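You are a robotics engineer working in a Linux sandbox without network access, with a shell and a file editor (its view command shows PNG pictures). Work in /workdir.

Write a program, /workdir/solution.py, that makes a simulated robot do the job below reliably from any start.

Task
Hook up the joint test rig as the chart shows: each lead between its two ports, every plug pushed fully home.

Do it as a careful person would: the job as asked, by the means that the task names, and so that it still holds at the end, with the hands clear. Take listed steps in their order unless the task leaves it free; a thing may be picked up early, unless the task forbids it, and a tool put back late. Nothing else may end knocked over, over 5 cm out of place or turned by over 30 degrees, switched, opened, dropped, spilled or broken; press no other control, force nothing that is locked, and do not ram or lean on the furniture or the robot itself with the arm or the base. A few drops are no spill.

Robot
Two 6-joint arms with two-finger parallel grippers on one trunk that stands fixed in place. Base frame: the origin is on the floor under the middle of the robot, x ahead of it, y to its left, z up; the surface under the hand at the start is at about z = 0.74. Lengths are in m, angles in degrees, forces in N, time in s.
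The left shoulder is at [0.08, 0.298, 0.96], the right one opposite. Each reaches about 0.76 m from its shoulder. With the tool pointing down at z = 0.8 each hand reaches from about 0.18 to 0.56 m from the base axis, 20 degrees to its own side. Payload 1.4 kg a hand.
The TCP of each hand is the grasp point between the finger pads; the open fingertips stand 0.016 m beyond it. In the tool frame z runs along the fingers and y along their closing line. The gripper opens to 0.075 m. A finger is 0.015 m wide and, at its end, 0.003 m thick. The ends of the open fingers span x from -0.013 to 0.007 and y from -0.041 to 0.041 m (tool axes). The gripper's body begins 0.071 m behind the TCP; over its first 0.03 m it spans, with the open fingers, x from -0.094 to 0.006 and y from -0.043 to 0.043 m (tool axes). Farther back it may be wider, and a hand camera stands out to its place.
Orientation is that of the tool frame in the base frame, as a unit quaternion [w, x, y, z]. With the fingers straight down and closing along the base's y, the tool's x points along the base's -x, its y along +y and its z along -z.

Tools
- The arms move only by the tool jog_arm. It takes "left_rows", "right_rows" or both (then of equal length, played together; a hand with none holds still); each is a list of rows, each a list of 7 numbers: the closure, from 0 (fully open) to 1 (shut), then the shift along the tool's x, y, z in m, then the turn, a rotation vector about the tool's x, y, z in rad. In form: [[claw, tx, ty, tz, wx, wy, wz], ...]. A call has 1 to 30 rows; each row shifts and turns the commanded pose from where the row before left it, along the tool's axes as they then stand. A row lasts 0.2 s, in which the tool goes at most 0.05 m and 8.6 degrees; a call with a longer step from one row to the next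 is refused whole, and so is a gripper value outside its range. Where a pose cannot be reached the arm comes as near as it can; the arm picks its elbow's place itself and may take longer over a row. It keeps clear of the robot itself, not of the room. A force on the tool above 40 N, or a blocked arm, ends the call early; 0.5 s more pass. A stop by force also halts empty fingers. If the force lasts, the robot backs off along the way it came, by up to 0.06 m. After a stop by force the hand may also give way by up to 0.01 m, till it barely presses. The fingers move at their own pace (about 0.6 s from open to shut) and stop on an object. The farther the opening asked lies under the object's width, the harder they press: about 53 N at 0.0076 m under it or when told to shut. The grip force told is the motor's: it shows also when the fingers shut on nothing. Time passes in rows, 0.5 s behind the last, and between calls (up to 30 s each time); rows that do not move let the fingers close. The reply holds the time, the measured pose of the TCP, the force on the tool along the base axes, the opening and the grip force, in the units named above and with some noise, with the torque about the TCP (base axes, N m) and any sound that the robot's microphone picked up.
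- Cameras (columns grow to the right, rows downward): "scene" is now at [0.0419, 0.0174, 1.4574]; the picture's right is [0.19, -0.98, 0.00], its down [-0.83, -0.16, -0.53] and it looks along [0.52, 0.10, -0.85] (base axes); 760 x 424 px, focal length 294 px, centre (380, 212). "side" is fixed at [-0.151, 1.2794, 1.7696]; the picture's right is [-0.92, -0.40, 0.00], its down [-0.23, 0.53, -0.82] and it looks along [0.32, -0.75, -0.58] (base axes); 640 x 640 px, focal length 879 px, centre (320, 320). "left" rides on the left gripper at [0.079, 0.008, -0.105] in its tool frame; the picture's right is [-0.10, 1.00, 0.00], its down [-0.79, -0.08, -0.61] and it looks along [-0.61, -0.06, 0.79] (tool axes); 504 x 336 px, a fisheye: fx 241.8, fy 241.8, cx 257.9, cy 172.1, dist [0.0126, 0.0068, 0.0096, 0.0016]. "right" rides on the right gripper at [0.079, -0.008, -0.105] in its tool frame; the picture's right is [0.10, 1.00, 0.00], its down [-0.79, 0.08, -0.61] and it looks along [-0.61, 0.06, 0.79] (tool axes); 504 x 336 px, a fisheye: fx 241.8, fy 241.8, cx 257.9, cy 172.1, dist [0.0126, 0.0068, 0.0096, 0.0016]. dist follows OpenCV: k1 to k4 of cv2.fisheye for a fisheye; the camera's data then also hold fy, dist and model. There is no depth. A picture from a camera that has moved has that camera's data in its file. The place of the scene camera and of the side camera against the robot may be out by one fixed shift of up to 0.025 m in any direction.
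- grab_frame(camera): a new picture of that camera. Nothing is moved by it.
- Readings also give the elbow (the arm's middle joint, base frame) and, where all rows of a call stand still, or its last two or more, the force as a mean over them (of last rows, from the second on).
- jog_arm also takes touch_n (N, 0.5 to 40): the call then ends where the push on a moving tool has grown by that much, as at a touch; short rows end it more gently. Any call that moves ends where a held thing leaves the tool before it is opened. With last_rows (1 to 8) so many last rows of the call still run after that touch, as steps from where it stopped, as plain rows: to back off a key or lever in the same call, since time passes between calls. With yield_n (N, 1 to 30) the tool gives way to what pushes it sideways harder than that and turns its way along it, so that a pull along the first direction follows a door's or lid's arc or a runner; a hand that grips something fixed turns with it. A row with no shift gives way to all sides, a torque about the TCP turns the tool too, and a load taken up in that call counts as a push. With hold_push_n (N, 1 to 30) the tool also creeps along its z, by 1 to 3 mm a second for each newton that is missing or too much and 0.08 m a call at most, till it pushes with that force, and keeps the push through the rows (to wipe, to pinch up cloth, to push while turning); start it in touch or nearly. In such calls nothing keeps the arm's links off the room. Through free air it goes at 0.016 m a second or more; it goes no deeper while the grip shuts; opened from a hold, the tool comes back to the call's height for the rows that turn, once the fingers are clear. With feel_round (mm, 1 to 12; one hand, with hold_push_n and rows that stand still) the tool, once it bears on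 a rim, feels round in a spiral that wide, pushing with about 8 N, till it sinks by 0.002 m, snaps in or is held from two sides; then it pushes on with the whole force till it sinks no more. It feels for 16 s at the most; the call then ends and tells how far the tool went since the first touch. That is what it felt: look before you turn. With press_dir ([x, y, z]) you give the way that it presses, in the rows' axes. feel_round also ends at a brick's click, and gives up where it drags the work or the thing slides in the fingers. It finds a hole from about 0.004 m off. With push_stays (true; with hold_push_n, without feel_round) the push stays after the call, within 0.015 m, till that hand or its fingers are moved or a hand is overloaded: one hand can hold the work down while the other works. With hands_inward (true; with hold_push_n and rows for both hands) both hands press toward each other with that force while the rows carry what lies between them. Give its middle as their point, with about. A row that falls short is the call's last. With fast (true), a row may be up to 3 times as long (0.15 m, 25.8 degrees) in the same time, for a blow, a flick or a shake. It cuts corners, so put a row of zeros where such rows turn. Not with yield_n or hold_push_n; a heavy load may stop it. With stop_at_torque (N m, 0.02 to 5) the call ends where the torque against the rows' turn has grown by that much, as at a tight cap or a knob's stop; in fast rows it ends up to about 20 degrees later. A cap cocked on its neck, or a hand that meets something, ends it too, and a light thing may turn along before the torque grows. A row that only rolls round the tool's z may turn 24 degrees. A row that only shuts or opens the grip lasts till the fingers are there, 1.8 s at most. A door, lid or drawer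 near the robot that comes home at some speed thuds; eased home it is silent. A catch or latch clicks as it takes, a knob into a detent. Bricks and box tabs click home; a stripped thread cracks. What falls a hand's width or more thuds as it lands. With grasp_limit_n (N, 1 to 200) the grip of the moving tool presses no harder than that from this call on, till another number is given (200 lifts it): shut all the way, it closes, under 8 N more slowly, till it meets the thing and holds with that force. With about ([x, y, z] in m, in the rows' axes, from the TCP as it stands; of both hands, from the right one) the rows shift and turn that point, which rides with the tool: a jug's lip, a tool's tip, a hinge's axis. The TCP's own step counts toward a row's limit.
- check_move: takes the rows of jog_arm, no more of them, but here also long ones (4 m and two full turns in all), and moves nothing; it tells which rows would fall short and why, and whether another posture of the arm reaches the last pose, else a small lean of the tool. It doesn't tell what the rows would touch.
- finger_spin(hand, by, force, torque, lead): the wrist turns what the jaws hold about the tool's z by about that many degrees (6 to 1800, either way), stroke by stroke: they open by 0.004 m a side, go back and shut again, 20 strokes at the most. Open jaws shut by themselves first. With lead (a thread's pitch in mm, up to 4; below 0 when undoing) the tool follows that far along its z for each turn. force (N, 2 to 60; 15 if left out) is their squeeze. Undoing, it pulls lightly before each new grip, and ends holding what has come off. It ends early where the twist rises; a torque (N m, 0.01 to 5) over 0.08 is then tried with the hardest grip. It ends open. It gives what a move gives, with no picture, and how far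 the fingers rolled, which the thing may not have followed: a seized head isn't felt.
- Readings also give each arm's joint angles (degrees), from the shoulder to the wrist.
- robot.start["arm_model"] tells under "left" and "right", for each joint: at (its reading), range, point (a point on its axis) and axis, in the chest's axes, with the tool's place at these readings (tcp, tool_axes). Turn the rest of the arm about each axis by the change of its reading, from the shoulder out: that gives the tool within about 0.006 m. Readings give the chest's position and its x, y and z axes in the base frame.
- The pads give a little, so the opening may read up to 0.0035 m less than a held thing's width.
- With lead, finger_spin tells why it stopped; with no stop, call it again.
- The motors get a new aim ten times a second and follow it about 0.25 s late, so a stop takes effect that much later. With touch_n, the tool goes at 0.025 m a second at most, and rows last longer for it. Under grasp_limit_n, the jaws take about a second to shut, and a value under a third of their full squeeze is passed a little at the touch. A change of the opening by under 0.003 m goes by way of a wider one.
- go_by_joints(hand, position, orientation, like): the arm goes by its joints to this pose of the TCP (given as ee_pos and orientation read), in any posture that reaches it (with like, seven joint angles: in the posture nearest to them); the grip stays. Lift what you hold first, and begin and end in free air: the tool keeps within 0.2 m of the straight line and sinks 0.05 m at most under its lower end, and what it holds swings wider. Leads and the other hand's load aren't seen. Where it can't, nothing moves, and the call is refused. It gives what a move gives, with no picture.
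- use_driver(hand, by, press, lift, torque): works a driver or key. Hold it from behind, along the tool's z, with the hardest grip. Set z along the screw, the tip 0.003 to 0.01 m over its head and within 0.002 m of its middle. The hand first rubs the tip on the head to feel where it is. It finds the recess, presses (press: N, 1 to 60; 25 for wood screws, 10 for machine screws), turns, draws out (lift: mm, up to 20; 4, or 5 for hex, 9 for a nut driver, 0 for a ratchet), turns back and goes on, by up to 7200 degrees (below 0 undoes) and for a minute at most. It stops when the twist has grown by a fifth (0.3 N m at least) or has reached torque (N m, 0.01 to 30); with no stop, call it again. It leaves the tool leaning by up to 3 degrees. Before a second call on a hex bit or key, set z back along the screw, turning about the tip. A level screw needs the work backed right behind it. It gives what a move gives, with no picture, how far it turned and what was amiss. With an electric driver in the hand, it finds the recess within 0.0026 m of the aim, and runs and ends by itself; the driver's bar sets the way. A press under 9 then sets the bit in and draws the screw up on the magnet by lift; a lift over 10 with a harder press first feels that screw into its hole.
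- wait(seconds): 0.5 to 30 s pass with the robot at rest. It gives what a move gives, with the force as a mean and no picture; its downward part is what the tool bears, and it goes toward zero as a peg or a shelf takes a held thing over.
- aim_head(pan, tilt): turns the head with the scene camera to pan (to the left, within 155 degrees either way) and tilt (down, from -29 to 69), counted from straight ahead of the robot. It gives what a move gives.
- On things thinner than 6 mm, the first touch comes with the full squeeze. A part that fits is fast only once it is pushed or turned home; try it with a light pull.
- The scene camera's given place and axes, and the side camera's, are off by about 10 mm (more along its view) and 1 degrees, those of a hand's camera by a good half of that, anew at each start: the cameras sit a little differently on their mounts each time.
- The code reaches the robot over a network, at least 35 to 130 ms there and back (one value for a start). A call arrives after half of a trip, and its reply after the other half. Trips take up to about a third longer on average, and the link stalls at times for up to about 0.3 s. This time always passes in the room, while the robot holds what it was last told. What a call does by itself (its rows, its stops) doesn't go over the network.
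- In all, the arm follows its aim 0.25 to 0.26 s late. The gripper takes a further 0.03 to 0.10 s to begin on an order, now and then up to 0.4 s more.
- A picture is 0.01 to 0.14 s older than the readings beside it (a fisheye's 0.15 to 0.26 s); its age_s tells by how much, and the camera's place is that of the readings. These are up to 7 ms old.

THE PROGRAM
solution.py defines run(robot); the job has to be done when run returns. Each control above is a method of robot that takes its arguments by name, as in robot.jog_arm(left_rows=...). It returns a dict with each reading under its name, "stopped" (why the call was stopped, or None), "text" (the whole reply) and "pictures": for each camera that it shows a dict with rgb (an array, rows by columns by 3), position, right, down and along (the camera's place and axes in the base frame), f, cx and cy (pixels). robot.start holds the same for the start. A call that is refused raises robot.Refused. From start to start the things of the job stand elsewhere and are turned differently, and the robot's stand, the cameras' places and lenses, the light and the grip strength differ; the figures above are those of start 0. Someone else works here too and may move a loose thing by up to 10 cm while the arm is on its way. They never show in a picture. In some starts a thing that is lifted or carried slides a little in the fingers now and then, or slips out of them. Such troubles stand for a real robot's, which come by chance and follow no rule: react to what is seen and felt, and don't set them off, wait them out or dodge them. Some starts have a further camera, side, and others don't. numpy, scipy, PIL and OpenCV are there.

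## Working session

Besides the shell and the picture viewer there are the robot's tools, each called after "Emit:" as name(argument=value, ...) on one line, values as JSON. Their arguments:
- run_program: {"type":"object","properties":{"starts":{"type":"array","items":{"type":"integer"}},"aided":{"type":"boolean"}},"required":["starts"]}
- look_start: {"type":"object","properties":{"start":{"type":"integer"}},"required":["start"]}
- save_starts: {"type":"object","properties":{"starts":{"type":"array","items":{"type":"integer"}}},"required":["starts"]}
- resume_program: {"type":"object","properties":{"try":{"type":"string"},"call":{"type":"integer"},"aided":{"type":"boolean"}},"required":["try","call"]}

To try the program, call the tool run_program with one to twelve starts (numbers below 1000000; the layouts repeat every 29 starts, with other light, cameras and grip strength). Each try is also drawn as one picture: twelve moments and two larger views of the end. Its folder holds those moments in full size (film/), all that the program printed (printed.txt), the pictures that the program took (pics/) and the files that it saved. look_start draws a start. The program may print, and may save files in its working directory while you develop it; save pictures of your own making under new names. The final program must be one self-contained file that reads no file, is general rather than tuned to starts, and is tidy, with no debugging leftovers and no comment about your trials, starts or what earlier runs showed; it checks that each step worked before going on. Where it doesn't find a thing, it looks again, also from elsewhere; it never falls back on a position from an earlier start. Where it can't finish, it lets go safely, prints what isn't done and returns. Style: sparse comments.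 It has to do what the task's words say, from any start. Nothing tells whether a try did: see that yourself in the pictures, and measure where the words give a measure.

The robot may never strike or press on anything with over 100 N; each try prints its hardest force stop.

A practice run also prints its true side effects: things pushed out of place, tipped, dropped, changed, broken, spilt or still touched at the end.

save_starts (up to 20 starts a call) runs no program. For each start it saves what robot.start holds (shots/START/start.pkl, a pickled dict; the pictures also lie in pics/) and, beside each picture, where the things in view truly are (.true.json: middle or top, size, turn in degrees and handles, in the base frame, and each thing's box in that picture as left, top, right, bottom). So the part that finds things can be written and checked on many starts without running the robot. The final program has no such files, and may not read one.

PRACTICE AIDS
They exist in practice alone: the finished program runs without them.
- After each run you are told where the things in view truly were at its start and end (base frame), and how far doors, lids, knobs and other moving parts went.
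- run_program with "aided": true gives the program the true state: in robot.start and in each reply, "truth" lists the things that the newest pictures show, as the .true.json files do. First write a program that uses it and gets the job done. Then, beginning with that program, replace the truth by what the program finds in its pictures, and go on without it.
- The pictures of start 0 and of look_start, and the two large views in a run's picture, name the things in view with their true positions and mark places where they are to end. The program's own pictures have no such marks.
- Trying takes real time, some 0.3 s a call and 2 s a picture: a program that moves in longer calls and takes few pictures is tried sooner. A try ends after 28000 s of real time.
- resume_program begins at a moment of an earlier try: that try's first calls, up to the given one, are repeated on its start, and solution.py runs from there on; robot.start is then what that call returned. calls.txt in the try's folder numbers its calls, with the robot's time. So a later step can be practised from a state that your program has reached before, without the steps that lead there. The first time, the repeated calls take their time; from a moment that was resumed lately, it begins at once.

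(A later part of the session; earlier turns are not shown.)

```bash
cd /workdir && cat src/a_base.py src/b_rig.py src/c_fingers.py
```

```text
"""Hooks up the joint test rig: five leads, ten plugs, guided by the hand cameras."""
import contextlib
import functools
import itertools

import cv2
import numpy as np
from scipy.spatial.transform import Rotation

MM = 0.001
DEG = np.pi / 180
TABLE_Z = 0.74


# ---------------------------------------------------------------- geometry

def rotation(vector):
    return Rotation.from_rotvec(vector).as_matrix()


def rotation_vector(matrix):
    return Rotation.from_matrix(matrix).as_rotvec()


def pose(position=(0, 0, 0), axes=np.eye(3)):
    result = np.eye(4)
    result[:3, :3], result[:3, 3] = axes, position
    return result


def flat_pose(x, y, z, yaw):
    return pose((x, y, z), rotation([0, 0, yaw]))


def small_pose(step):
    return pose(step[:3], rotation(step[3:]))


def small_poses(steps):
    result = np.tile(np.eye(4), (len(steps), 1, 1))
    result[:, :3, :3], result[:, :3, 3] = Rotation.from_rotvec(steps[:, 3:]).as_matrix(), steps[:, :3]
    return result


def pose_step(T):
    return np.r_[T[:3, 3], rotation_vector(T[:3, :3])]


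def inverse(T):
    return pose(-T[:3, :3].T @ T[:3, 3], T[:3, :3].T)


def between(first, last, share):
    turn = rotation_vector(first[:3, :3].T @ last[:3, :3])
    return pose(share * (last - first)[:3, 3]) @ first @ pose(axes=rotation(share * turn))


def apply(T, points):
    return np.asarray(points) @ T[:3, :3].T + T[:3, 3]


def unit(vectors):
    return vectors / np.maximum(np.linalg.norm(vectors, axis=-1, keepdims=True), 1e-12)


def yaw_of(T):
    return np.arctan2(T[1, 0], T[0, 0])


def wrap(angle):
    return (angle + np.pi) % (2 * np.pi) - np.pi


def ramp(value, start, end):
    return np.clip((value - start) / (end - start), 0, 1)


def spread(x, y, z, roll, pitch, yaw):
    """A pose's covariance from its deviations in mm and degrees."""
    return np.diag([x * MM, y * MM, z * MM, roll * DEG, pitch * DEG, yaw * DEG]) ** 2


def along_line(a, b, spacing, margin=0.0):
    """Points on a segment, and its direction at each."""
    a, b = np.array(a, float), np.array(b, float)
    length = np.linalg.norm(b - a)
    count = max(2, int((length - 2 * margin) / spacing) + 1)
    way = (b - a) / length
    return a + np.linspace(margin, length - margin, count)[:, None] * way, np.tile(way, (count, 1))


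# ---------------------------------------------------------------- pictures

class Picture:
    def __init__(self, data):
        self.raw = data['rgb']
        self.rgb = cv2.GaussianBlur(self.raw.astype(np.float32), (0, 0), 0.6)
        self.soft = np.log(cv2.GaussianBlur(self.rgb, (0, 0), 1.2) + 20)
        self.height, self.width = self.raw.shape[:2]
        self.focal = np.array([data['f'], data.get('fy', data['f'])])
        self.centre = np.array([data['cx'], data['cy']]) - 0.5
        self.dist = data.get('dist') if data.get('model') == 'fisheye' else None
        axes = np.column_stack([data['right'], data['down'], data['along']])
        self.given = pose(data['position'], Rotation.from_matrix(axes).as_matrix())
        self.free = np.zeros((self.height, self.width), np.uint8)
        self.free[2:-2, 2:-2] = 1
        if self.dist is not None:
            rows, columns = np.indices(self.free.shape)
            self.free[np.hypot(columns - self.centre[0], rows - self.centre[1]) > 1.06 * self.focal[0]] = 0

    def _bend(self, angle):
        return angle * np.polyval([*self.dist[::-1], 1], angle * angle)

    def project(self, points):
        """Pixels of points given in the camera's frame."""
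        if self.dist is None:
            return self.centre + self.focal * points[..., :2] / np.maximum(points[..., 2:], 1e-3)
        radius = np.maximum(np.hypot(points[..., 0], points[..., 1]), 1e-9)
        scale = self._bend(np.arctan2(radius, points[..., 2])) / radius
        return self.centre + self.focal * points[..., :2] * scale[..., None]

    def rays(self, pixels):
        flat = (np.asarray(pixels) - self.centre) / self.focal
        if self.dist is None:
            return unit(np.concatenate([flat, np.ones_like(flat[..., :1])], -1))
        radius = np.maximum(np.linalg.norm(flat, axis=-1, keepdims=True), 1e-9)
        table = np.linspace(0, 1.5, 600)
        angle = np.interp(radius, self._bend(table), table)
        return np.concatenate([flat / radius * np.sin(angle), np.cos(angle)], -1)

    def sample(self, pixels, image=None, mode=cv2.INTER_LINEAR):
        image = self.rgb if image is None else image
        flat = np.clip(pixels, -9, 9999).reshape(-1, 2).astype(np.float32)
        padded = np.zeros((-(-max(len(flat), 1) // 256) * 256, 2), np.float32)
        padded[:len(flat)] = flat
        values = cv2.remap(image, padded.reshape(-1, 256, 2), None, mode)
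        return values.reshape(-1, *image.shape[2:])[:len(flat)].reshape(pixels.shape[:-1] + image.shape[2:])

    def is_free(self, pixels):
        return self.sample(pixels, self.free, cv2.INTER_NEAREST) > 0

    def normals(self, points, ways):
        """Pixels of edge points, and the edges' normals in the picture."""
        pixels = self.project(points)
        way = unit(self.project(points + 1e-4 * ways) - pixels)
        return pixels, np.column_stack([way[:, 1], -way[:, 0]])

    def seek_edges(self, pixels, normals, contrast, reach):
        """Offsets along the normals to the best edge, and its strength.

        contrast is the expected change of colour along each normal; zero accepts any."""
        offsets = np.arange(-reach - 1, reach + 1.1, 0.5)
        across = np.column_stack([-normals[:, 1], normals[:, 0]])
        line = pixels[:, None] + offsets[:, None] * normals[:, None]
        colour = sum(self.sample(line + k * across[:, None]) for k in (-1, 0, 1)) / 3
        change = (colour[:, 3:] - colour[:, :-3]) / (colour.mean(1, keepdims=True) + 20)
        offsets = (offsets[3:] + offsets[:-3]) / 2
        known = np.any(contrast != 0, axis=1)[:, None]
        strength = np.where(known, np.einsum('nsc,nc->ns', change, unit(contrast)), np.linalg.norm(change, axis=2))
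        peaks = np.zeros_like(strength)
        inner = strength[:, 1:-1]
        peaks[:, 1:-1] = np.where((inner >= strength[:, :-2]) & (inner > strength[:, 2:]), np.maximum(inner, 0), 0)
        best = np.clip(np.argmax(peaks * np.exp(-0.5 * (offsets / reach) ** 2), axis=1), 1, len(offsets) - 2)
        rows = np.arange(len(best))
        a, b, c = strength[rows, best - 1], strength[rows, best], strength[rows, best + 1]
        shift = np.clip(0.5 * (a - c) / np.minimum(a - 2 * b + c, -1e-6), -1, 1)
        return offsets[best] + 0.5 * shift, peaks[rows, best] * self.is_free(pixels)


class Marks:
    """Model points, each with the line in the picture on which it was found."""

    def __init__(self):
        self.points, self.pixels, self.normals = np.zeros((0, 3)), np.zeros((0, 2)), np.zeros((0, 2))
        self.sigmas = np.zeros(0)
        self.sought = 0

    def add(self, points, pixels, normals, sigma):
        self.points = np.vstack([self.points, points])
        self.pixels = np.vstack([self.pixels, pixels])
        self.normals = np.vstack([self.normals, normals])
        self.sigmas = np.r_[self.sigmas, np.broadcast_to(sigma, len(points))]

    def add_edges(self, picture, T, points, ways, contrast, reach, sigma, least=0.04):
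        pixels, normals = picture.normals(apply(T, points), ways @ T[:3, :3].T)
        offsets, strength = picture.seek_edges(pixels, normals, contrast, reach)
        keep = strength > least
        sigmas = sigma * (1 + least / np.maximum(strength, least))
        self.add(points[keep], (pixels + offsets[:, None] * normals)[keep], normals[keep], sigmas[keep])

    def errors(self, picture, T):
        return np.sum((picture.project(apply(T, self.points)) - self.pixels) * self.normals, axis=1)

    def solve(self, picture, model, x, prior, cutoff, swell=0.0):
        """Robust fit of x, where model(x) is the model's pose in the camera and x has the covariance prior.

        All marks may share one offset along their normals, of about swell pixels."""
        information = np.linalg.inv(prior)
        total = information
        for _ in range(3):
            error = self.errors(picture, model(x))
            slope = np.column_stack([(self.errors(picture, model(x + step)) - error) / 1e-5
                                     for step in 1e-5 * np.eye(len(x))])
            weight = np.clip(1 - (error / cutoff) ** 2, 0, 1) ** 2 / self.sigmas ** 2
            weighted = slope.T * weight - np.outer(slope.T @ weight, weight) * swell ** 2 / (1 + swell ** 2 * weight.sum())
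            total = information + weighted @ slope
            x = x - np.linalg.solve(total, weighted @ error + information @ x)
        return x, np.linalg.inv(total)


# ---------------------------------------------------------------- the rig
# Rig frame: origin at the foot of the drive's face, x into the rig, y to the left, z up.

PORT_Z, FOOT_Z = 35 * MM, 1.7 * MM
PORTS = {'MOTOR': 0.265, 'ENCODER': 0.22, 'BRAKE': 0.175, 'X1': 0.088, 'X2': 0.044, 'X3': 0.0,
         'X4': -0.044, 'X5': -0.088, 'STOP': -0.1802, 'SUPPLY': -0.281}
CHART = {'orange': ('X1', 'MOTOR'), 'green': ('X2', 'ENCODER'), 'grey': ('X3', 'BRAKE'),
         'yellow': ('X4', 'STOP'), 'blue': ('X5', 'SUPPLY')}
LEAD_OF = {port: colour for colour, ports in CHART.items() for port in ports}
HOLES = {'orange': (6.0, 6.0), 'green': (6.5, 4.5), 'grey': (4.5, 4.5), 'yellow': (4.5, 4.5), 'blue': (4.5, 4.5)}
LABEL_OFFSET = np.array([0, 3.5, 20.2]) * MM

# Units as (middle y, width, depth, height, colour).
UNITS = [(0.22, 0.143, 0.080, 0.0637, (165, 162, 158)), (0.0, 0.227, 0.080, 0.0632, (42, 44, 48)),
         (-0.18, 0.066, 0.066, 0.0638, (150, 122, 25)), (-0.2805, 0.079, 0.078, 0.0697, (105, 113, 118))]
MAT_COLOUR = (86, 105, 115)
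BUTTON = np.array([0.034, -0.18, 0.084])

# What the hands keep clear of, as boxes (lowest corner, highest corner): units, motor, fins, button, chart.
BULK = [((0, y - width / 2, 0), (depth, y + width / 2, height)) for y, width, depth, height, _ in UNITS] + [
    ((0.008, 0.17, 0), (0.075, 0.275, 0.125)), ((0.025, -0.11, 0), (0.08, 0.11, 0.082)),
    ((0.005, -0.21, 0), (0.06, -0.15, 0.098)), ((0.11, -0.5, 0), (0.3, 0.5, 0.3))]


def port_point(name):
    return np.array([0, PORTS[name], PORT_Z])


def rig_edges():
    points, ways = [], []
    for y, width, depth, height, _ in UNITS:
        left, right = y + width / 2, y - width / 2
        lines = [((0, left, FOOT_Z), (0, right, FOOT_Z))]
        for side in (left, right):
            corners = [(0, side, FOOT_Z), (0, side, height), (depth, side, height), (depth, side, FOOT_Z)]
            lines += zip(corners, corners[1:] + corners[:1])
        for a, b in lines:
            p, w = along_line(a, b, 5 * MM, 5 * MM)
            points.append(p)
            ways.append(w)
    return np.vstack(points), np.vstack(ways)


RIG_EDGES = rig_edges()


def cast_on_rig(origin, rays):
    """Index of the unit that each ray meets first (len(UNITS) for none), and how far it goes."""
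    found, nearest = np.full(len(rays), len(UNITS)), np.full(len(rays), np.inf)
    rays = np.where(np.abs(rays) < 1e-9, 1e-9, rays)
    for index, (y, width, depth, height, _) in enumerate(UNITS):
        a = (np.array([0, y - width / 2, FOOT_Z]) - origin) / rays
        b = (np.array([depth, y + width / 2, height]) - origin) / rays
        enter, leave = np.minimum(a, b).max(1), np.maximum(a, b).min(1)
        hit = (enter < leave) & (enter > 0) & (enter < nearest)
        found[hit], nearest[hit] = index, enter[hit]
    return found, nearest


def rig_outline(picture, camera):
    """The rig's edges that show a change of colour from this camera pose."""
    points, ways = RIG_EDGES
    T = inverse(camera)
    pixels, normals = picture.normals(apply(T, points), ways @ T[:3, :3].T)
    sides = [cast_on_rig(camera[:3, 3], picture.rays(pixels + k * normals) @ camera[:3, :3].T) for k in (-1.5, 1.5)]
    distance = np.linalg.norm(points - camera[:3, 3], axis=1)
    keep = (sides[0][0] != sides[1][0]) & (np.minimum(sides[0][1], sides[1][1]) > distance - 8 * MM)
    colours = np.log(np.array([u[4] for u in UNITS] + [MAT_COLOUR]) + 20.0)
    return points[keep], ways[keep], (colours[sides[1][0]] - colours[sides[0][0]])[keep]


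def face_pattern(kind, name, y, z):
    """Brightness of a port or of its label's X, at offsets in mm from its middle."""
    if kind == 'label':
        stroke = np.minimum(np.abs(y * 0.8 - z * 0.6), np.abs(y * 0.8 + z * 0.6))
        return np.clip(1.3 - stroke, 0, 1) * np.clip(4.6 - np.abs(z), 0, 1)
    half_width, half_height = HOLES[LEAD_OF[name]]
    if half_width == half_height:
        outside = np.hypot(y, z) - half_width
    else:
        outside = np.maximum(np.abs(y) - half_width, np.abs(z) - half_height)
    if name.startswith('X'):
        return np.exp(-0.5 * ((outside - 0.4) / 0.6) ** 2) - 0.3 * np.clip(-outside, 0, 1)
    return np.clip(outside + 0.5, 0, 1)


def seek_on_face(picture, camera, kind, name, reach):
    """Finds a port or a label within reach (pixels) of its expected place: (model point, found point, match)."""
    middle = port_point(name) + (LABEL_OFFSET if kind == 'label' else 0)
    T = inverse(camera)
    probe = picture.project(apply(T, middle + np.array([[0, 0, 0], [0, MM, 0], [0, 0, MM]])))
    scale = np.linalg.norm(probe[1:] - probe[0], axis=1)
    if scale.min() < 0.3:
        return None
    half = np.array([4.5, 6.0]) if kind == 'label' else np.array(HOLES[LEAD_OF[name]]) + 3
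    size, margin = np.round(2 * half).astype(int), np.ceil(2 * reach / scale).astype(int) + 1
    y, z = np.meshgrid(*[np.arange(-n, n + 1) / 2 for n in size + margin])
    pixels = picture.project(apply(T, middle + MM * np.stack([0 * y, y, z], -1)))
    inner = (slice(margin[1], -margin[1]), slice(margin[0], -margin[0]))
    if picture.is_free(pixels[inner]).mean() < 0.9:
        return None
    pattern = face_pattern(kind, name, y, z).astype(np.float32)
    pattern = cv2.GaussianBlur(pattern, (0, 0), sigmaX=1.8 / scale[0], sigmaY=1.8 / scale[1])[inner]
    match = cv2.matchTemplate(picture.sample(pixels).mean(2), pattern, cv2.TM_CCOEFF_NORMED)
    row, column = np.unravel_index(np.argmax(match), match.shape)
    if not (0 < row < match.shape[0] - 1 and 0 < column < match.shape[1] - 1):
        return None
    shift = [(a - c) / min(2 * (a - 2 * b + c), -1e-9)
             for a, b, c in (match[row, column - 1:column + 2], match[row - 1:row + 2, column])]
    offset = (np.array([column, row]) + shift - margin) / 2
    return middle, middle + MM * np.r_[0, offset], match[row, column]


def rig_marks(picture, camera, taken, reach):
    marks = Marks()
    T = inverse(camera)
    points, ways, contrast = rig_outline(picture, camera)
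    marks.add_edges(picture, T, points, ways, contrast, reach, 2.0)
    marks.sought = 0.45 * picture.is_free(picture.project(apply(T, points))).sum()
    features = [('port', name) for name in PORTS if name not in taken]
    features += [('label', name) for name in PORTS if name.startswith('X')]
    for kind, name in features:
        found = seek_on_face(picture, camera, kind, name, reach)
        if found and found[2] > 0.65:
            sigma = 0.3 if kind == 'port' else 0.5
            marks.add([found[0]] * 2, [picture.project(apply(T, found[1]))] * 2, np.eye(2), sigma)
            marks.sought += 2 / sigma
    return marks


def score_rig(picture, cameras, width=2.5):
    """How well the rig's outline fits under each of several like camera poses."""
    points, ways, contrast = rig_outline(picture, cameras[0])
    T = inverse(cameras[0])
    _, normals = picture.normals(apply(T, points), ways @ T[:3, :3].T)
    pixels = picture.project((points - cameras[:, None, :3, 3]) @ cameras[:, :3, :3])
    change = np.subtract(*[picture.sample(pixels + k * normals, picture.soft) for k in (width, -width)])
    size = np.linalg.norm(contrast, axis=1)
    fit = 1 - np.linalg.norm(change - 0.8 * contrast, axis=2) / (0.8 * size)
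    upright = np.where(np.abs(ways[:, 1]) < 0.5, 1.0, 0.5)
    return (np.clip(fit, 0, 1) * np.minimum(size, 1) * upright * picture.is_free(pixels)).sum(1)


def search_rig(picture, camera, prior, random):
    """A coarse change of the camera's pose, drawn from the covariance prior, under which the rig fits."""
    best = np.zeros((15, 6))
    for scale, count, width in ((1.3, 140, 8), (0.5, 60, 6), (0.3, 50, 4), (0.15, 40, 3), (0.08, 30, 2.5)):
        steps = np.repeat(best, count, axis=0) + scale * random.multivariate_normal(np.zeros(6), prior, 15 * count)
        steps = np.vstack([best, steps])
        best = steps[np.argsort(-score_rig(picture, camera @ small_poses(steps), width))[:15]]
    return best[0]


def fit_rig(picture, camera, prior, x, taken=()):
    """Refines x, a change of the camera's pose in its own axes: (share of the rig that fits, x, its covariance)."""
    def model(step):
        return inverse(camera @ small_pose(step))

    for reach, cutoff in ((8, 10.0), (6, 7.0), (4, 4.0), (2.5, 2.0), (2, 1.5)):
        marks = rig_marks(picture, camera @ small_pose(x), taken, reach)
        x, covariance = marks.solve(picture, model, x, prior, cutoff)
    good = np.abs(marks.errors(picture, model(x))) < 1.2
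    return np.sum(good / marks.sigmas) / max(marks.sought, 40), x, covariance


def find_rig(picture):
    """The rig's pose in the base frame from a head picture, starting from its red button; None if not seen."""
    red, green, blue = np.moveaxis(picture.rgb, 2, 0)
    count, _, stats, middles = cv2.connectedComponentsWithStats(
        ((red > 1.7 * green + 10) & (red > 1.7 * blue + 10)).astype(np.uint8))
    best = (0, None)
    shifts = small_poses(np.array([(x, y, 0, 0, 0, 0) for x in range(-15, 16, 5) for y in (-5, 0, 5)]) * MM)
    for index in np.argsort(-stats[1:, cv2.CC_STAT_AREA])[:10] + 1:
        ray = picture.given[:3, :3] @ picture.rays(middles[index])
        if ray[2] > -0.2:
            continue
        button = picture.given[:3, 3] + ray * (TABLE_Z + BUTTON[2] - picture.given[2, 3]) / ray[2]
        for yaw in np.arange(-40, 41, 2) * DEG:
            rigs = flat_pose(*(button - rotation([0, 0, yaw]) @ BUTTON), yaw) @ shifts
            scores = score_rig(picture, np.linalg.inv(rigs) @ picture.given)
            if scores.max() > best[0]:
                best = (scores.max(), rigs[np.argmax(scores)])
    return best[1] if best[0] > 15 else None


# ---------------------------------------------------------------- the fingers, as the hand camera sees them

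FINGER_LEVELS = np.array([14.5, 2.5, -9.5, -21.5, -33.5]) * MM
FINGER_BACK = 6.25 * MM
FINGER_THICKNESS = np.array([2.45, 4.7, 6.6, 10.9, 16.1]) * MM
FINGER_FRONT = np.array([-5.2, -16.1, -24.1, -31.5, -39.5]) * MM


def finger_corners(opening, sign):
    inner = sign * opening / 2
    back = [(FINGER_BACK, inner + sign * t, z) for t, z in zip(FINGER_THICKNESS, FINGER_LEVELS)]
    front = [(x, inner, z) for x, z in zip(FINGER_FRONT, FINGER_LEVELS)]
    return np.array(back[::-1] + [(FINGER_BACK, inner, FINGER_LEVELS[0])] + front)


def fit_mount(picture, mount, opening):
    """The camera's true pose on the tool, from the outline of the open fingers, and the share of it that was met."""
    points, ways = [], []
    for sign in (1, -1):
        corners = finger_corners(opening, sign)
        for a, b in zip(corners, corners[1:]):
            p, w = along_line(a, b, 3 * MM, 0.8 * MM)
            points.append(p)
            ways.append(sign * w)
    points, ways = np.vstack(points), np.vstack(ways)

    def model(x):
        return inverse(pose(x[:3]) @ mount @ pose(axes=rotation(x[3:])))

    T = inverse(mount)
    _, normals = picture.normals(apply(T, points), ways @ T[:3, :3].T)
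    shifts = np.array(list(itertools.product(np.arange(-15, 15.1, 1.5) * MM, repeat=3)))
    pixels = picture.project(apply(T, points - shifts[:, None]))
    bright = np.log(picture.rgb.mean(2) + 20)
    step = picture.sample(pixels - 2 * normals, bright) - picture.sample(pixels + 2 * normals, bright)
    score = np.clip(step, 0, 0.5).sum(1) - 0.1 * np.sum((shifts / (4 * MM)) ** 2, axis=1)
    x = np.r_[shifts[np.argmax(score)], 0, 0, 0]
    for reach in (5, 3, 2):
        marks = Marks()
        marks.add_edges(picture, model(x), points, ways, -np.ones((len(points), 3)), reach, 0.4, 0.15)
        x, _ = marks.solve(picture, model, x, np.diag([4.5 * MM] * 3 + [0.45 * DEG] * 3) ** 2, 0.8 * reach)
    return inverse(model(x)), np.sum(np.abs(marks.errors(picture, model(x))) < 0.8) / len(points)


def gripper_mask(picture, mount, opening):
    mask = np.zeros_like(picture.free)
    parts = [np.array([(x, y, -49 * MM) for x in np.linspace(-95, 8, 9) * MM
                       for y in np.linspace(-1, 1, 7) * (opening / 2 + 22 * MM)]
                      + [(8 * MM, y, -85 * MM) for y in (-0.05, 0, 0.05)])]
    for sign in (1, -1):
        corners = finger_corners(opening, sign)
        base = np.array([(FINGER_BACK, sign * (opening / 2 + 21 * MM), z) for z in (-45 * MM, -62 * MM)])
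        parts += [np.vstack([corners[1:8], corners[1] * (1, 0, 1) + (0, sign * opening / 2, 0)]),
                  np.vstack([base, corners[:2], corners[7:], (-60 * MM, sign * opening / 2, -49 * MM)])]
    for part in parts:
        hull = cv2.convexHull(np.round(picture.project(apply(inverse(mount), part))).astype(np.int32))
        cv2.fillConvexPoly(mask, hull, 1)
    return mask
```

```bash
cd /workdir && cat src/d_plugs.py src/e_arm.py
```

```text
# ---------------------------------------------------------------- plugs and cables
# Plug frame: origin in the middle of the body's front face, x along the nose, z up.

BODY_LENGTH, HALF_WIDTH, NOSE_LENGTH, RELIEF_RADIUS = 31 * MM, 8.35 * MM, 12 * MM, 3.9 * MM
LEAD_COLOURS = {'orange': (190, 108, 26), 'green': (48, 110, 62), 'grey': (128, 132, 141),
                'yellow': (170, 146, 28), 'blue': (40, 100, 166)}
BODY = np.array([(x, a * (HALF_WIDTH - inset - cut_y), b * (HALF_WIDTH - inset - cut_z))
                 for x, inset in ((0, 1.3 * MM), (-MM, 0), (-28.3 * MM, 0), (-BODY_LENGTH, 2.2 * MM))
                 for a in (1, -1) for b in (1, -1) for cut_y, cut_z in ((0, 2.4 * MM), (2.4 * MM, 0))])
OWN, OTHERS, BLACK, BRIGHT = range(4)
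# Points on the body's top, on the strain relief, round it, on the cable and ahead of the nose.
PROBES = [np.array(group) * MM for group in (
    [(x, 0, 6) for x in (-6, -12, -18, -24)], [(x, 0, 0) for x in (-34, -36, -38)], [(-38, -11, 0), (-38, 11, 0), (-50, 0, 0)],
    [(x, 0, -1) for x in (-46, -49)], [(x, 0, 0) for x in (18, 22, 26)])]
MIDDLE = pose((-BODY_LENGTH / 2, 0, 0))
MAT_POINTS = np.array([(x, y, 0) for x in np.arange(-0.28, -0.01, 0.006) for y in np.arange(-0.28, 0.38, 0.006)])


def chroma(rgb):
    rgb = np.asarray(rgb, np.float32)
    return np.stack([rgb[..., 0] - rgb[..., 1], rgb[..., 2] - rgb[..., 1]], -1) / (rgb.sum(-1, keepdims=True) + 30)


def sort_colours(picture):
    """Gives the picture a map for each lead's colour and one for black, all judged against the mat."""
    pixels = picture.project(apply(inverse(picture.camera), MAT_POINTS))
    seen = picture.sample(pixels)[picture.is_free(pixels)]
    mat = np.array(MAT_COLOUR, np.float32)
    if len(seen) > 30:
        likely = np.linalg.norm(chroma(seen) - chroma(mat), axis=1) < 0.07
        mat = np.median(seen[likely], axis=0) if likely.sum() > 20 else mat
    balanced = picture.rgb * (np.array(MAT_COLOUR, np.float32) / mat)
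    picture.tint = tint = chroma(balanced) - chroma(MAT_COLOUR)
    bright = balanced.mean(2) / np.mean(MAT_COLOUR)
    picture.layers = {}
    picture.maps = {'black': np.clip((0.65 - balanced.max(2) / max(MAT_COLOUR)) / 0.25, 0, 1)}
    for colour, rgb in LEAD_COLOURS.items():
        way = chroma(rgb) - chroma(MAT_COLOUR)
        share = tint @ way / (way @ way)
        aside = np.linalg.norm(tint - share[..., None] * way, axis=2)
        if colour == 'grey':
            match = np.clip(3 - share, 0, 1) * np.clip(2 - aside / 0.03, 0, 1) * np.clip((bright - 0.45) / 0.2, 0, 1)
        else:
            match = np.clip(2 - aside / (0.02 + 0.06 * np.abs(share)), 0, 1)
        picture.maps[colour] = (np.clip(2 * share - 0.4, 0, 1) * match).astype(np.float32)
    # Where orange or yellow blends into the mat it passes through grey.
    warm = cv2.dilate(picture.maps['orange'] + picture.maps['yellow'], np.ones((5, 5), np.uint8))
    picture.maps['grey'] *= np.clip(1 - 2 * warm, 0, 1)
    picture.maps['orange'] *= 1 - picture.maps['yellow']
    if picture.dist is None:
        for low, high in BULK[:-1]:
            corners = picture.project(apply(inverse(picture.camera), list(itertools.product(*zip(low, high)))))
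            for name in picture.maps:
                if name == 'black' or low[0] > 0:
                    cv2.fillConvexPoly(picture.maps[name], cv2.convexHull(np.round(corners).astype(np.int32)), 0)


def plug_outline(eye, spacing=2 * MM):
    """Points and directions round the body's silhouette, seen from eye (in the plug's frame)."""
    view = unit(BODY.mean(0) - eye)
    across = unit(np.cross(view, [0.3, 0.5, 0.8]))
    rays = BODY - eye
    flat = np.column_stack([rays @ across, rays @ np.cross(view, across)]) / (rays @ view)[:, None]
    corners = BODY[cv2.convexHull((1e3 * flat).astype(np.float32), clockwise=False, returnPoints=False)[:, 0]]
    sides = np.roll(corners, -1, axis=0) - corners
    lengths = np.linalg.norm(np.cross(sides, view), axis=1)
    ends = np.cumsum(lengths)
    along = np.arange(spacing / 2, ends[-1], spacing)
    index = np.searchsorted(ends, along)
    return corners[index] + sides[index] * (1 - (ends[index] - along) / lengths[index])[:, None], unit(sides[index])


def layers(picture, colour):
    """Four maps in one: this lead, the other leads, black, and the log of brightness."""
    if colour not in picture.layers:
        others = np.max([picture.maps[name] for name in LEAD_COLOURS if name != colour], axis=0)
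        picture.layers[colour] = np.dstack([picture.maps[colour], others, picture.maps['black'], np.log(picture.rgb.mean(2) + 20)])
    return picture.layers[colour]


def score_plug(picture, colour, plugs):
    """How much like a plug the picture is at each of several like poses (in the rig frame); 1 at best."""
    views = inverse(picture.camera) @ plugs
    eye = inverse(views[0])[:3, 3]
    points, ways = plug_outline(eye, 3 * MM)
    outward = unit(np.cross(ways, points - eye)) * max(1.5 * MM, 1.5 * np.linalg.norm(eye) / picture.focal[0])
    groups = [points - outward, points + outward, points + 3 * outward, *PROBES]
    pixels = picture.project(np.vstack(groups) @ np.swapaxes(views[:, :3, :3], 1, 2) + views[:, None, :3, 3])
    values = picture.sample(pixels, layers(picture, colour))
    values[~picture.is_free(pixels), :3] = (0, 1, 0)
    inner, outer, far, top, relief, beside, cable, ahead = np.split(values, np.cumsum([len(g) for g in groups[:-1]]), axis=1)

    def differs(a, b):
        return np.clip(np.abs(a[..., BRIGHT] - b[..., BRIGHT]) / 0.12 - 0.4, 0, 1)

    own, hidden = np.concatenate([inner, top, top], axis=1)[..., [OWN, OTHERS]].mean(1).T
    body = own + 0.7 * np.minimum(hidden, np.minimum(own, 1 - own))
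    # On a ground of the plug's own tint, a step in brightness has to do as its border.
    spill = outer[..., OWN] * (1 - far[..., OWN] * differs(inner, outer))
    dark = np.maximum(relief[..., BLACK].mean(1) - beside[..., BLACK].mean(1),
                      0.4 * (relief[..., OTHERS] * (1 - relief[..., OWN])).mean(1))
    tail = 0.8 * dark + 0.2 * cable[..., OWN].mean(1)
    if colour != 'grey':
        return (body - spill.mean(1)) * (0.55 + 0.45 * tail)
    # The metal nose is grey too, and so are the stripes on the mat.
    stripe = (ahead[..., OWN] * (1 - differs(ahead, top[:, :3]))).mean(1)
    sides = (points[:, 0] < -2 * MM) | (np.abs(points[:, 1]) > 5 * MM)
    return (body - spill[:, sides].mean(1) - 0.3 * stripe) * (0.42 + 0.58 * tail)


def seek_plug(picture, colour, point, pivot=-BODY_LENGTH / 2, shifts=(0, -3, 3, -6, 6, -9, 9)):
    """The best level plug of this colour that has x = pivot on its axis near point: (score, pose)."""
    def best_of(point, yaws, shifts):
        offsets = np.array(list(itertools.product(shifts, repeat=2))) * MM
        found = []
        for yaw in yaws:
            plugs = np.tile(flat_pose(*point, yaw) @ pose((-pivot, 0, 0)), (len(offsets), 1, 1))
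            plugs[:, :2, 3] += offsets
            scores = score_plug(picture, colour, plugs)
            found.append((scores.max(), plugs[np.argmax(scores)]))
        return max(found, key=lambda item: item[0])

    score, plug = best_of(point, np.arange(0, 360, 15) * DEG, shifts)
    if score < 0.25:
        return score, plug
    return best_of(apply(plug, (pivot, 0, 0)), yaw_of(plug) + np.arange(-12, 13, 4) * DEG, (0, -1, 1, -2, 2, -3, 3))


def search_plug(picture, colour, plug, covariance, random):
    """The likeliest pose near plug, whose shift and turn about its middle have this covariance."""
    information = np.linalg.inv(covariance)
    best, top = np.zeros(6), -1
    for scale in (1.2, 0.5, 0.2):
        batches = best + scale * random.multivariate_normal(np.zeros(6), covariance, (30, 60))
        batches[:, :, 3:] = batches[:, :1, 3:]
        batches[0] = best + (batches[0] - batches[0, 0])
        for steps in batches:
            scores = score_plug(picture, colour, plug @ MIDDLE @ small_poses(steps) @ inverse(MIDDLE))
            scores -= 0.008 * np.einsum('ni,ij,nj->n', steps, information, steps)
            if scores.max() > top:
                best, top = steps[np.argmax(scores)], scores.max()
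    return plug @ MIDDLE @ small_pose(best) @ inverse(MIDDLE)


def body_middle(plug):
    return (plug @ MIDDLE)[:3, 3]


def find_plugs(picture, colour):
    """All that might be lying plugs of a colour in the picture, as (score, pose), the best first."""
    x, y = np.meshgrid(np.arange(-0.32, -0.005, 2 * MM), np.arange(-0.42, 0.48, 2 * MM), indexing='ij')
    grid = np.stack([x, y, np.full_like(x, HALF_WIDTH)], -1)
    pixels = picture.project(apply(inverse(picture.camera), grid))
    own, _, black, _ = cv2.split(picture.sample(pixels, layers(picture, colour)) * picture.is_free(pixels)[..., None])

    def blur(image, sigma):
        return cv2.GaussianBlur(image, (0, 0), sigma)

    def peaks(image, least):
        found = np.argwhere((image == cv2.dilate(image, np.ones((9, 9)))) & (image > least))
        return [grid[tuple(peak)] for peak in sorted(found, key=lambda peak: -image[tuple(peak)])[:7]]

    found = [seek_plug(picture, colour, point) for point in peaks(blur(own, 3) - 0.7 * blur(own, 9), 0.25)]
    reliefs = (blur(black, 1.2) - 2 * blur(black, 5)) * np.minimum(5 * blur(own, 5), 1)
    found += [seek_plug(picture, colour, point, -BODY_LENGTH - 5 * MM, (0, -2, 2)) for point in peaks(reliefs, 0.12)]
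    plugs = []
    for score, plug in sorted(found, key=lambda item: -item[0]):
        if score > 0.35 and all(np.linalg.norm(body_middle(plug) - body_middle(p)) > 16 * MM for _, p in plugs):
            plugs.append((score, plug))
    return plugs


def relief_outline(eye):
    """The arc where the black strain relief stands out against the body's rear face; none from the front."""
    if eye[0] > -BODY_LENGTH - 0.25 * np.linalg.norm(eye):
        return np.zeros((0, 3)), np.zeros((0, 3))
    angles = np.arctan2(eye[2], eye[1]) + np.linspace(-65, 65, 9) * DEG
    ring = np.column_stack([0 * angles, np.cos(angles), np.sin(angles)])
    return RELIEF_RADIUS * ring - (BODY_LENGTH, 0, 0), np.cross([1, 0, 0], ring)


def add_border(marks, picture, colour, layer, view, outline, reach):
    """Marks where one of a lead's layers falls off, near an outline at the pose view (in the camera's frame).

    Gives how many points of the outline are not hidden."""
    points, ways = outline
    if not len(points):
        return 0
    pixels, normals = picture.normals(apply(view, points), ways @ view[:3, :3].T)
    offsets = np.arange(-reach - 2, reach + 2.1, 0.5)
    values = picture.sample(pixels[:, None] + offsets[:, None] * normals[:, None], layers(picture, colour))
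    share, bright = values[..., layer], values[..., BRIGHT]
    ground = picture.sample(pixels + (reach + 5) * normals, layers(picture, colour))[:, layer, None] * (layer == OWN)
    step = np.clip(np.abs(bright[:, :-6] - bright[:, 6:]) / 0.25, 0, 0.8)
    fall = cv2.blur(share[:, :-6] - share[:, 6:] * (1 - ground * step), (3, 1))
    best = np.argmax(fall * np.exp(-0.5 * (offsets[3:-3] / (1.5 * reach)) ** 2), axis=1)
    strength = fall[np.arange(len(best)), best]
    cables = np.max([picture.maps[name] for name in LEAD_COLOURS if name not in (colour, 'grey')], axis=0)
    shown = (picture.sample(pixels - 1.5 * normals, cables) < 0.5) & picture.is_free(pixels)
    pixels = pixels + offsets[3:-3][best, None] * normals
    profile = picture.sample(pixels[:, None] + np.arange(-2.5, 2.6, 0.5)[:, None] * normals[:, None])
    change = profile[:, 0] - profile[:, -1]
    size = np.linalg.norm(change, axis=1)
    share = np.einsum('nsc,nc->ns', profile - profile[:, -1:], change) / np.maximum(size, 1)[:, None] ** 2
    pixels = pixels + (0.5 * np.clip(share, 0, 1).sum(1) - 2.75)[:, None] * normals
    keep = (strength > 0.4) & (size > 10) & shown & picture.is_free(pixels)
    marks.add(points[keep], pixels[keep], normals[keep], 0.6 + 15 / size[keep])
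    return shown.sum()


def fit_plug(picture, colour, view, prior, start=None, reaches=(4, 2.5, 1.5)):
    """Refines a plug's pose in the camera's frame; prior is the covariance of its shift and turn about its middle.

    Gives the pose, its covariance, and the shares of the body's and of the relief's outline that were met."""
    def model(step):
        return view @ MIDDLE @ small_pose(step) @ inverse(MIDDLE)

    x = np.zeros(6) if start is None else pose_step(inverse(view @ MIDDLE) @ start @ MIDDLE)
    for reach in reaches:
        marks, eye = Marks(), inverse(model(x))[:3, 3]
        body = plug_outline(eye, 1.5 * MM)
        shown = add_border(marks, picture, colour, OWN, model(x), body, reach)
        count = len(marks.points)
        add_border(marks, picture, colour, BLACK, model(x), relief_outline(eye), reach)
        x, covariance = marks.solve(picture, model, x, prior, 1.2 * reach, swell=0.3)
    met = np.abs(marks.errors(picture, model(x))) < 1
    return model(x), covariance, met[:count].sum() / max(shown, 0.6 * len(body[0])), met[count:].sum() / 9


def fit_held(picture, colour, view, slack, random):
    """The pose (in the camera's frame) of a plug that was held at view; None if the picture shows nothing like it."""
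    marks = Marks()
    add_border(marks, picture, colour, BLACK, view, relief_outline(inverse(view)[:3, 3]), 3)
    if slack == 1 and len(marks.points) > 5 and np.median(np.abs(marks.errors(picture, view))) < 0.6:
        return view
    near, _, body, relief = fit_plug(picture, colour, view, slack * spread(0.6, 0.5, 0.7, 0.5, 2, 0.5))
    note('refit', picture, colour, near, body=body, relief=relief, change=inverse(view) @ near)
    if body > 0.5 and relief > 0.7:
        return near
    wide = spread(6, 0.5, 3.5, 0.5, 14, 0.5)
    start = inverse(picture.camera) @ search_plug(picture, colour, picture.camera @ view, wide, random)
    far, _, far_body, _ = fit_plug(picture, colour, view, wide, start)
    gain = np.subtract(*[score_plug(picture, colour, picture.camera @ fit[None])[0] for fit in (far, near)])
    note('refit', picture, colour, far, body=far_body, gain=gain, change=inverse(view) @ far)
    if far_body > 0.55 and gain > 0.3:
        return far
    if body > 0.6 or body > 0.15 and relief > 0.7:
        return near
    return view if body + 0.4 * relief > 0.35 or slack > 1 else None


# ---------------------------------------------------------------- an arm

JOINTS = [0, 1, 3, 4, 5, 6]
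STIFFNESS = np.array([80.0, 80, 80, 10, 10, 10])
FRICTION_LAG = np.array([0.38, 1.25, 1.0, 0.8, 0.62, 0.55]) * DEG
SAG = np.array([0, -0.12, 0, -0.2, 0, 0]) * DEG
DITHER = np.array([0.5, 1.2, -0.9, 0.9, 0.7, 0.7]) * DEG
FULL_OPENING = 75 * MM


def hand_axes(yaw, tilt):
    """Fingers down, then leaning forward by tilt, with forward turned by yaw."""
    return rotation([0, 0, yaw]) @ rotation([0, -tilt, 0]) @ np.diag([-1.0, 1, -1])


class Chain:
    def __init__(self, start, side):
        model = start['arm_model'][side]
        chest = pose(start['chest position'], Rotation.from_matrix(np.transpose(start['chest axes'])).as_matrix())
        self.zero = np.radians(model['at'])[JOINTS]
        self.limits = np.radians(model['range'])[JOINTS]
        self.points = apply(chest, np.array(model['point'])[JOINTS])
        self.axes = unit(np.array(model['axis'])[JOINTS] @ chest[:3, :3].T)
        self.tool = chest @ pose(model['tcp'], Rotation.from_matrix(np.transpose(model['tool_axes'])).as_matrix())

    def forward(self, q):
        """The tool's pose and the Jacobian of its origin."""
        T, axes, points = np.eye(4), [], []
        turns = Rotation.from_rotvec(self.axes * (q - self.zero)[:, None]).as_matrix()
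        for axis, point, turn in zip(self.axes, self.points, turns):
            axes.append(T[:3, :3] @ axis)
            points.append(apply(T, point))
            T = T @ pose(point - turn @ point, turn)
        T = T @ self.tool
        return T, np.vstack([np.cross(axes, T[:3, 3] - points).T, np.transpose(axes)])

    def solve(self, goal, q):
        """Joint angles for a tool pose, near q, and by how much they miss it (m)."""
        for _ in range(40):
            T, J = self.forward(q)
            error = np.r_[goal[:3, 3] - T[:3, 3], rotation_vector(goal[:3, :3] @ T[:3, :3].T)]
            if np.abs(error).max() < 2e-6:
                break
            step = np.linalg.solve(J.T @ J + 1e-5 * np.eye(6), J.T @ error)
            q = np.clip(q + step * min(1, 0.3 / np.abs(step).max()), *self.limits.T)
        return q, np.linalg.norm(error * [1, 1, 1, 0.2, 0.2, 0.2])


def read_pose(reply, side):
    w, x, y, z = reply[side + '_orientation']
    return pose(reply[side + '_ee_pos'], Rotation.from_quat([x, y, z, w]).as_matrix())


class Trouble(Exception):
    """A step did not work; the caller tries again or gives up."""


class Tracker:
    """Kalman filter for the rig's place (x, y, z, yaw) and the joints' offsets, as one hand camera sees them."""

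    def __init__(self, chain, rig):
        self.chain = chain
        self.state = np.r_[rig[:3, 3], yaw_of(rig), np.zeros(6)]
        self.covariance = np.diag([20 * MM, 20 * MM, 4 * MM, 2.5 * DEG] + [0.8 * DEG] * 3 + [3 * DEG] * 3) ** 2
        self.last = None
        self.locked = False
        self.random = np.random.default_rng(0)

    def rig(self, state=None):
        return flat_pose(*(self.state if state is None else state)[:4])

    def tool(self, q, state=None):
        state = self.state if state is None else state
        return inverse(self.rig(state)) @ self.chain.forward(q + state[4:])[0]

    def joints(self, tool, near):
        q, miss = self.chain.solve(self.rig() @ tool, near + self.state[4:])
        return q - self.state[4:], miss

    def update(self, picture, q, mount, taken):
        """The camera's pose in the rig frame, and whether the picture confirmed it."""
        if self.last is not None:
            moved = np.linalg.norm(q - self.last)
            drift = np.array([0.15, 0.15, 0.15, 0.3, 0.3, 0.3]) * DEG * np.sqrt(0.05 + 4 * moved)
            self.covariance[4:, 4:] += np.diag(drift ** 2)
        self.last = q
        camera = self.tool(q) @ mount
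        slope = np.column_stack([pose_step(inverse(camera) @ self.tool(q, self.state + step) @ mount) / 1e-5
                                 for step in 1e-5 * np.eye(10)])
        prior = slope @ self.covariance @ slope.T + np.diag([0.3 * MM] * 3 + [0.1 * DEG] * 3) ** 2
        support, step, left = fit_rig(picture, camera, prior, np.zeros(6), taken)
        needed = 0.5 if self.locked else 0.7
        for _ in range(3 if self.locked else 6):
            if support > needed + 0.1:
                break
            start = search_rig(picture, camera, (4 if self.locked else 1) * prior, self.random)
            fit = fit_rig(picture, camera, prior, start, taken)
            if fit[0] > support + 0.02:
                support, step, left = fit
        if support < needed:
            return camera, 0
        gain = self.covariance @ slope.T @ np.linalg.inv(prior)
        self.state = self.state + gain @ step
        self.covariance = self.covariance - gain @ (prior - left) @ gain.T
        self.locked = True
        return camera @ small_pose(step), support


class Arm:
    """Moves one arm in the rig frame, allowing for its soft and sticky joints."""

    def __init__(self, robot, side):
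        self.robot, self.side = robot, side
        self.sign = 1 if side == 'left' else -1
        self.chain = Chain(robot.start, side)
        self.tracker = None
        self.claw = 0.0
        self.lag = np.zeros(6)
        self.sounds = ''
        self.parked = False
        self.note(robot.start)
        picture = Picture(robot.start['pictures'][side])
        self.given_mount = inverse(self.reading) @ picture.given
        self.mount, _ = fit_mount(picture, self.given_mount, self.opening)
        self.command, self.aim = self.reading, self.q

    def note(self, reply):
        self.reply = reply
        self.reading = read_pose(reply, self.side)
        self.q = self.chain.solve(self.reading, np.radians(reply[self.side + '_joint angles'])[JOINTS])[0]
        self.opening = reply[self.side + '_gripper_width']
        self.sounds += ''.join(line for line in reply['text'].splitlines() if line.startswith('heard'))

    def park(self):
        """Goes aside through free air; this also fixes the commanded pose."""
        for x, y, z in ((0.28, 0.42, 1.0), (0.3, 0.36, 1.02), (0.3, 0.3, 0.98)):
            goal = pose((x, y * self.sign, z), hand_axes(0, 10 * DEG))
            orientation = np.roll(Rotation.from_matrix(goal[:3, :3]).as_quat(), 1).tolist()
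            with contextlib.suppress(self.robot.Refused):
                self.note(self.robot.go_by_joints(hand=self.side, position=goal[:3, 3].tolist(), orientation=orientation))
                self.heed_stop()
                self.command, self.aim, self.lag, self.parked = goal, self.q, np.zeros(6), True
                return
        raise Trouble(f'the {self.side} arm cannot go aside')

    def heed_stop(self):
        if self.reply['stopped']:
            self.command, self.aim, self.lag = self.reading, self.q, np.zeros(6)
            raise Trouble(self.reply['stopped'])

    def play(self, commands, **options):
        """Sends joint commands, one to a row."""
        self.parked = False
        rows = []
        for q in commands:
            step = pose_step(inverse(self.command) @ self.chain.forward(q + SAG)[0])
            count = int(max(np.linalg.norm(step[:3]) / 0.048, np.linalg.norm(step[3:]) / (8.3 * DEG))) + 1
            first = self.command
            for k in range(1, count + 1):
                goal = first @ small_pose(step * k / count)
                rows.append([float(self.claw), *pose_step(inverse(self.command) @ goal).tolist()])
                self.command = goal
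        for first in range(0, len(rows), 30):
            self.note(self.robot.jog_arm(**{self.side + '_rows': rows[first:first + 30]}, **options))
            self.heed_stop()

    def tool(self):
        return self.tracker.tool(self.q)

    def shoulder(self):
        return apply(inverse(self.tracker.rig()), self.chain.points[0])

    def ease(self, tool):
        """How far (rad) the joints stay from their limits and from a stretched elbow at this pose."""
        x, y = apply(self.tracker.rig(), tool[:3, 3])[:2] - self.chain.points[0, :2]
        turn = np.arctan2(y, x)
        yaw = np.arctan2(-tool[0, 1], tool[1, 1])
        q, miss = self.tracker.joints(tool, np.array([turn, 0.5, 1.7, 0.5, 1.57, np.clip(turn - yaw, -1.8, 1.8)]))
        margins = np.r_[q - self.chain.limits[:, 0], self.chain.limits[:, 1] - q, q[2] - 52 * DEG]
        return margins.min() if miss < MM else -1.0

    def path(self, goal, speed, strict):
        """Joint angles along a straight line from the present aim."""
        first = self.tracker.tool(self.aim)
        step = pose_step(inverse(first) @ goal)
        count = int(max(np.linalg.norm(step[:3]) / (0.2 * speed), np.linalg.norm(step[3:]) / (6 * DEG))) + 1
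        path = [self.aim]
        for share in np.arange(1, count + 1) / count:
            q, miss = self.tracker.joints(between(first, goal, share), path[-1])
            path.append(q)
        if strict and miss > 2 * MM:
            raise Trouble('out of reach')
        return path[1:]

    def move(self, *goals, speed=0.15, strict=True):
        """Follows straight lines, each joint's command running ahead by its friction."""
        commands, here, before = [], self.q, self.aim
        try:
            for goal in goals:
                for q in self.path(goal, speed, strict):
                    commands.append(q + FRICTION_LAG * np.clip((q - here) / (0.15 * DEG), -1, 1))
                    here = self.aim = q
        except Trouble:
            self.aim = before
            raise
        self.lag = np.zeros(6)
        self.play(commands + [commands[-1]] * 2 + [self.aim])
        if np.linalg.norm((self.command - self.reading)[:3, 3]) > 35 * MM:
            self.command, self.aim = self.reading, self.q
            raise Trouble('the arm fell short')

    def glide(self, goal, speed):
        """A move that starts and ends so softly that a hanging lead does not swing."""
        first = self.tracker.tool(self.aim)
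        count = int(max(2.6, 1.5 * np.linalg.norm((goal - first)[:3, 3]) / speed) / 0.2)
        self.move(*[between(first, goal, share * share * (3 - 2 * share)) for share in np.arange(1, count + 1) / count])

    def creep(self, goal, gain=0.7):
        """One short, exact step: the command runs ahead by what the joints fell short on the steps before."""
        before, self.aim = self.aim, self.tracker.joints(goal, self.aim)[0]
        way = np.sign(self.aim - self.q) * (np.abs(self.aim - self.q) > 0.2 * DEG)
        lag = self.lag + gain * (before - self.q) * np.any(self.lag)
        lag = np.where(way * lag < 0.6 * FRICTION_LAG * np.abs(way), 0.85 * way * FRICTION_LAG, lag)
        self.lag = np.clip(lag, -2 * FRICTION_LAG, 2 * FRICTION_LAG)
        self.play([before + (self.aim - before) * share + self.lag for share in (0.4, 0.8, 1)])

    def set_opening(self, opening):
        self.claw = 1 - opening / FULL_OPENING

    def grip(self, opening, force=200):
        self.set_opening(opening)
        self.aim, self.lag = self.q, np.zeros(6)
        self.play([self.aim] * (4 if force == 200 else 7), grasp_limit_n=force)

    def pressing(self, tool, force, point):
        """The command that holds the tool at this pose while it pushes with force at point (rig frame)."""
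        self.aim, _ = self.tracker.joints(tool, self.aim)
        T, jacobian = self.chain.forward(self.aim + self.tracker.state[4:])
        axes = self.tracker.rig()[:3, :3]
        wrench = np.r_[axes @ force, axes @ np.cross(point - tool[:3, 3], force)]
        return self.aim + jacobian.T @ wrench / STIFFNESS

    def shake(self, commands):
        """Plays commands with a fading shake on top, which frees the joints from their friction."""
        sizes = np.linspace(1.0, 0.8, len(commands))
        rows = [q + (-1) ** k * size * DITHER for k, (q, size) in enumerate(zip(commands, sizes))]
        self.play([row for row in rows for _ in range(2)] + [commands[-1]] * 2)

    def settle(self):
        """Takes out an offset from the aim that stays even when the joints are shaken free."""
        def offset():
            return np.linalg.norm(self.chain.forward(self.aim)[0][:3, 3] - self.reading[:3, 3])

        if offset() > 6 * MM:
            log('  settle', offset() / MM)
            self.shake([self.aim] * 4)
            log('  settle', offset() / MM)
            if offset() > 3.5 * MM:
                self.command = self.chain.forward(self.q + SAG)[0]
                self.play([self.aim] * 2)

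    def look(self, taken):
        picture = Picture(self.robot.grab_frame(camera=self.side)['pictures'][self.side])
        whole = picture.free
        picture.free = whole & 1 - cv2.dilate(gripper_mask(picture, self.mount, self.opening), np.ones((5, 5), np.uint8))
        self.q = self.chain.solve(picture.given @ inverse(self.given_mount), self.q)[0]
        picture.expected = self.tool() @ self.mount
        picture.camera, picture.support = self.tracker.update(picture, self.q, self.mount, taken)
        sort_colours(picture)
        picture.free = whole & 1 - gripper_mask(picture, self.mount, self.opening + 2 * MM)
        return picture
```

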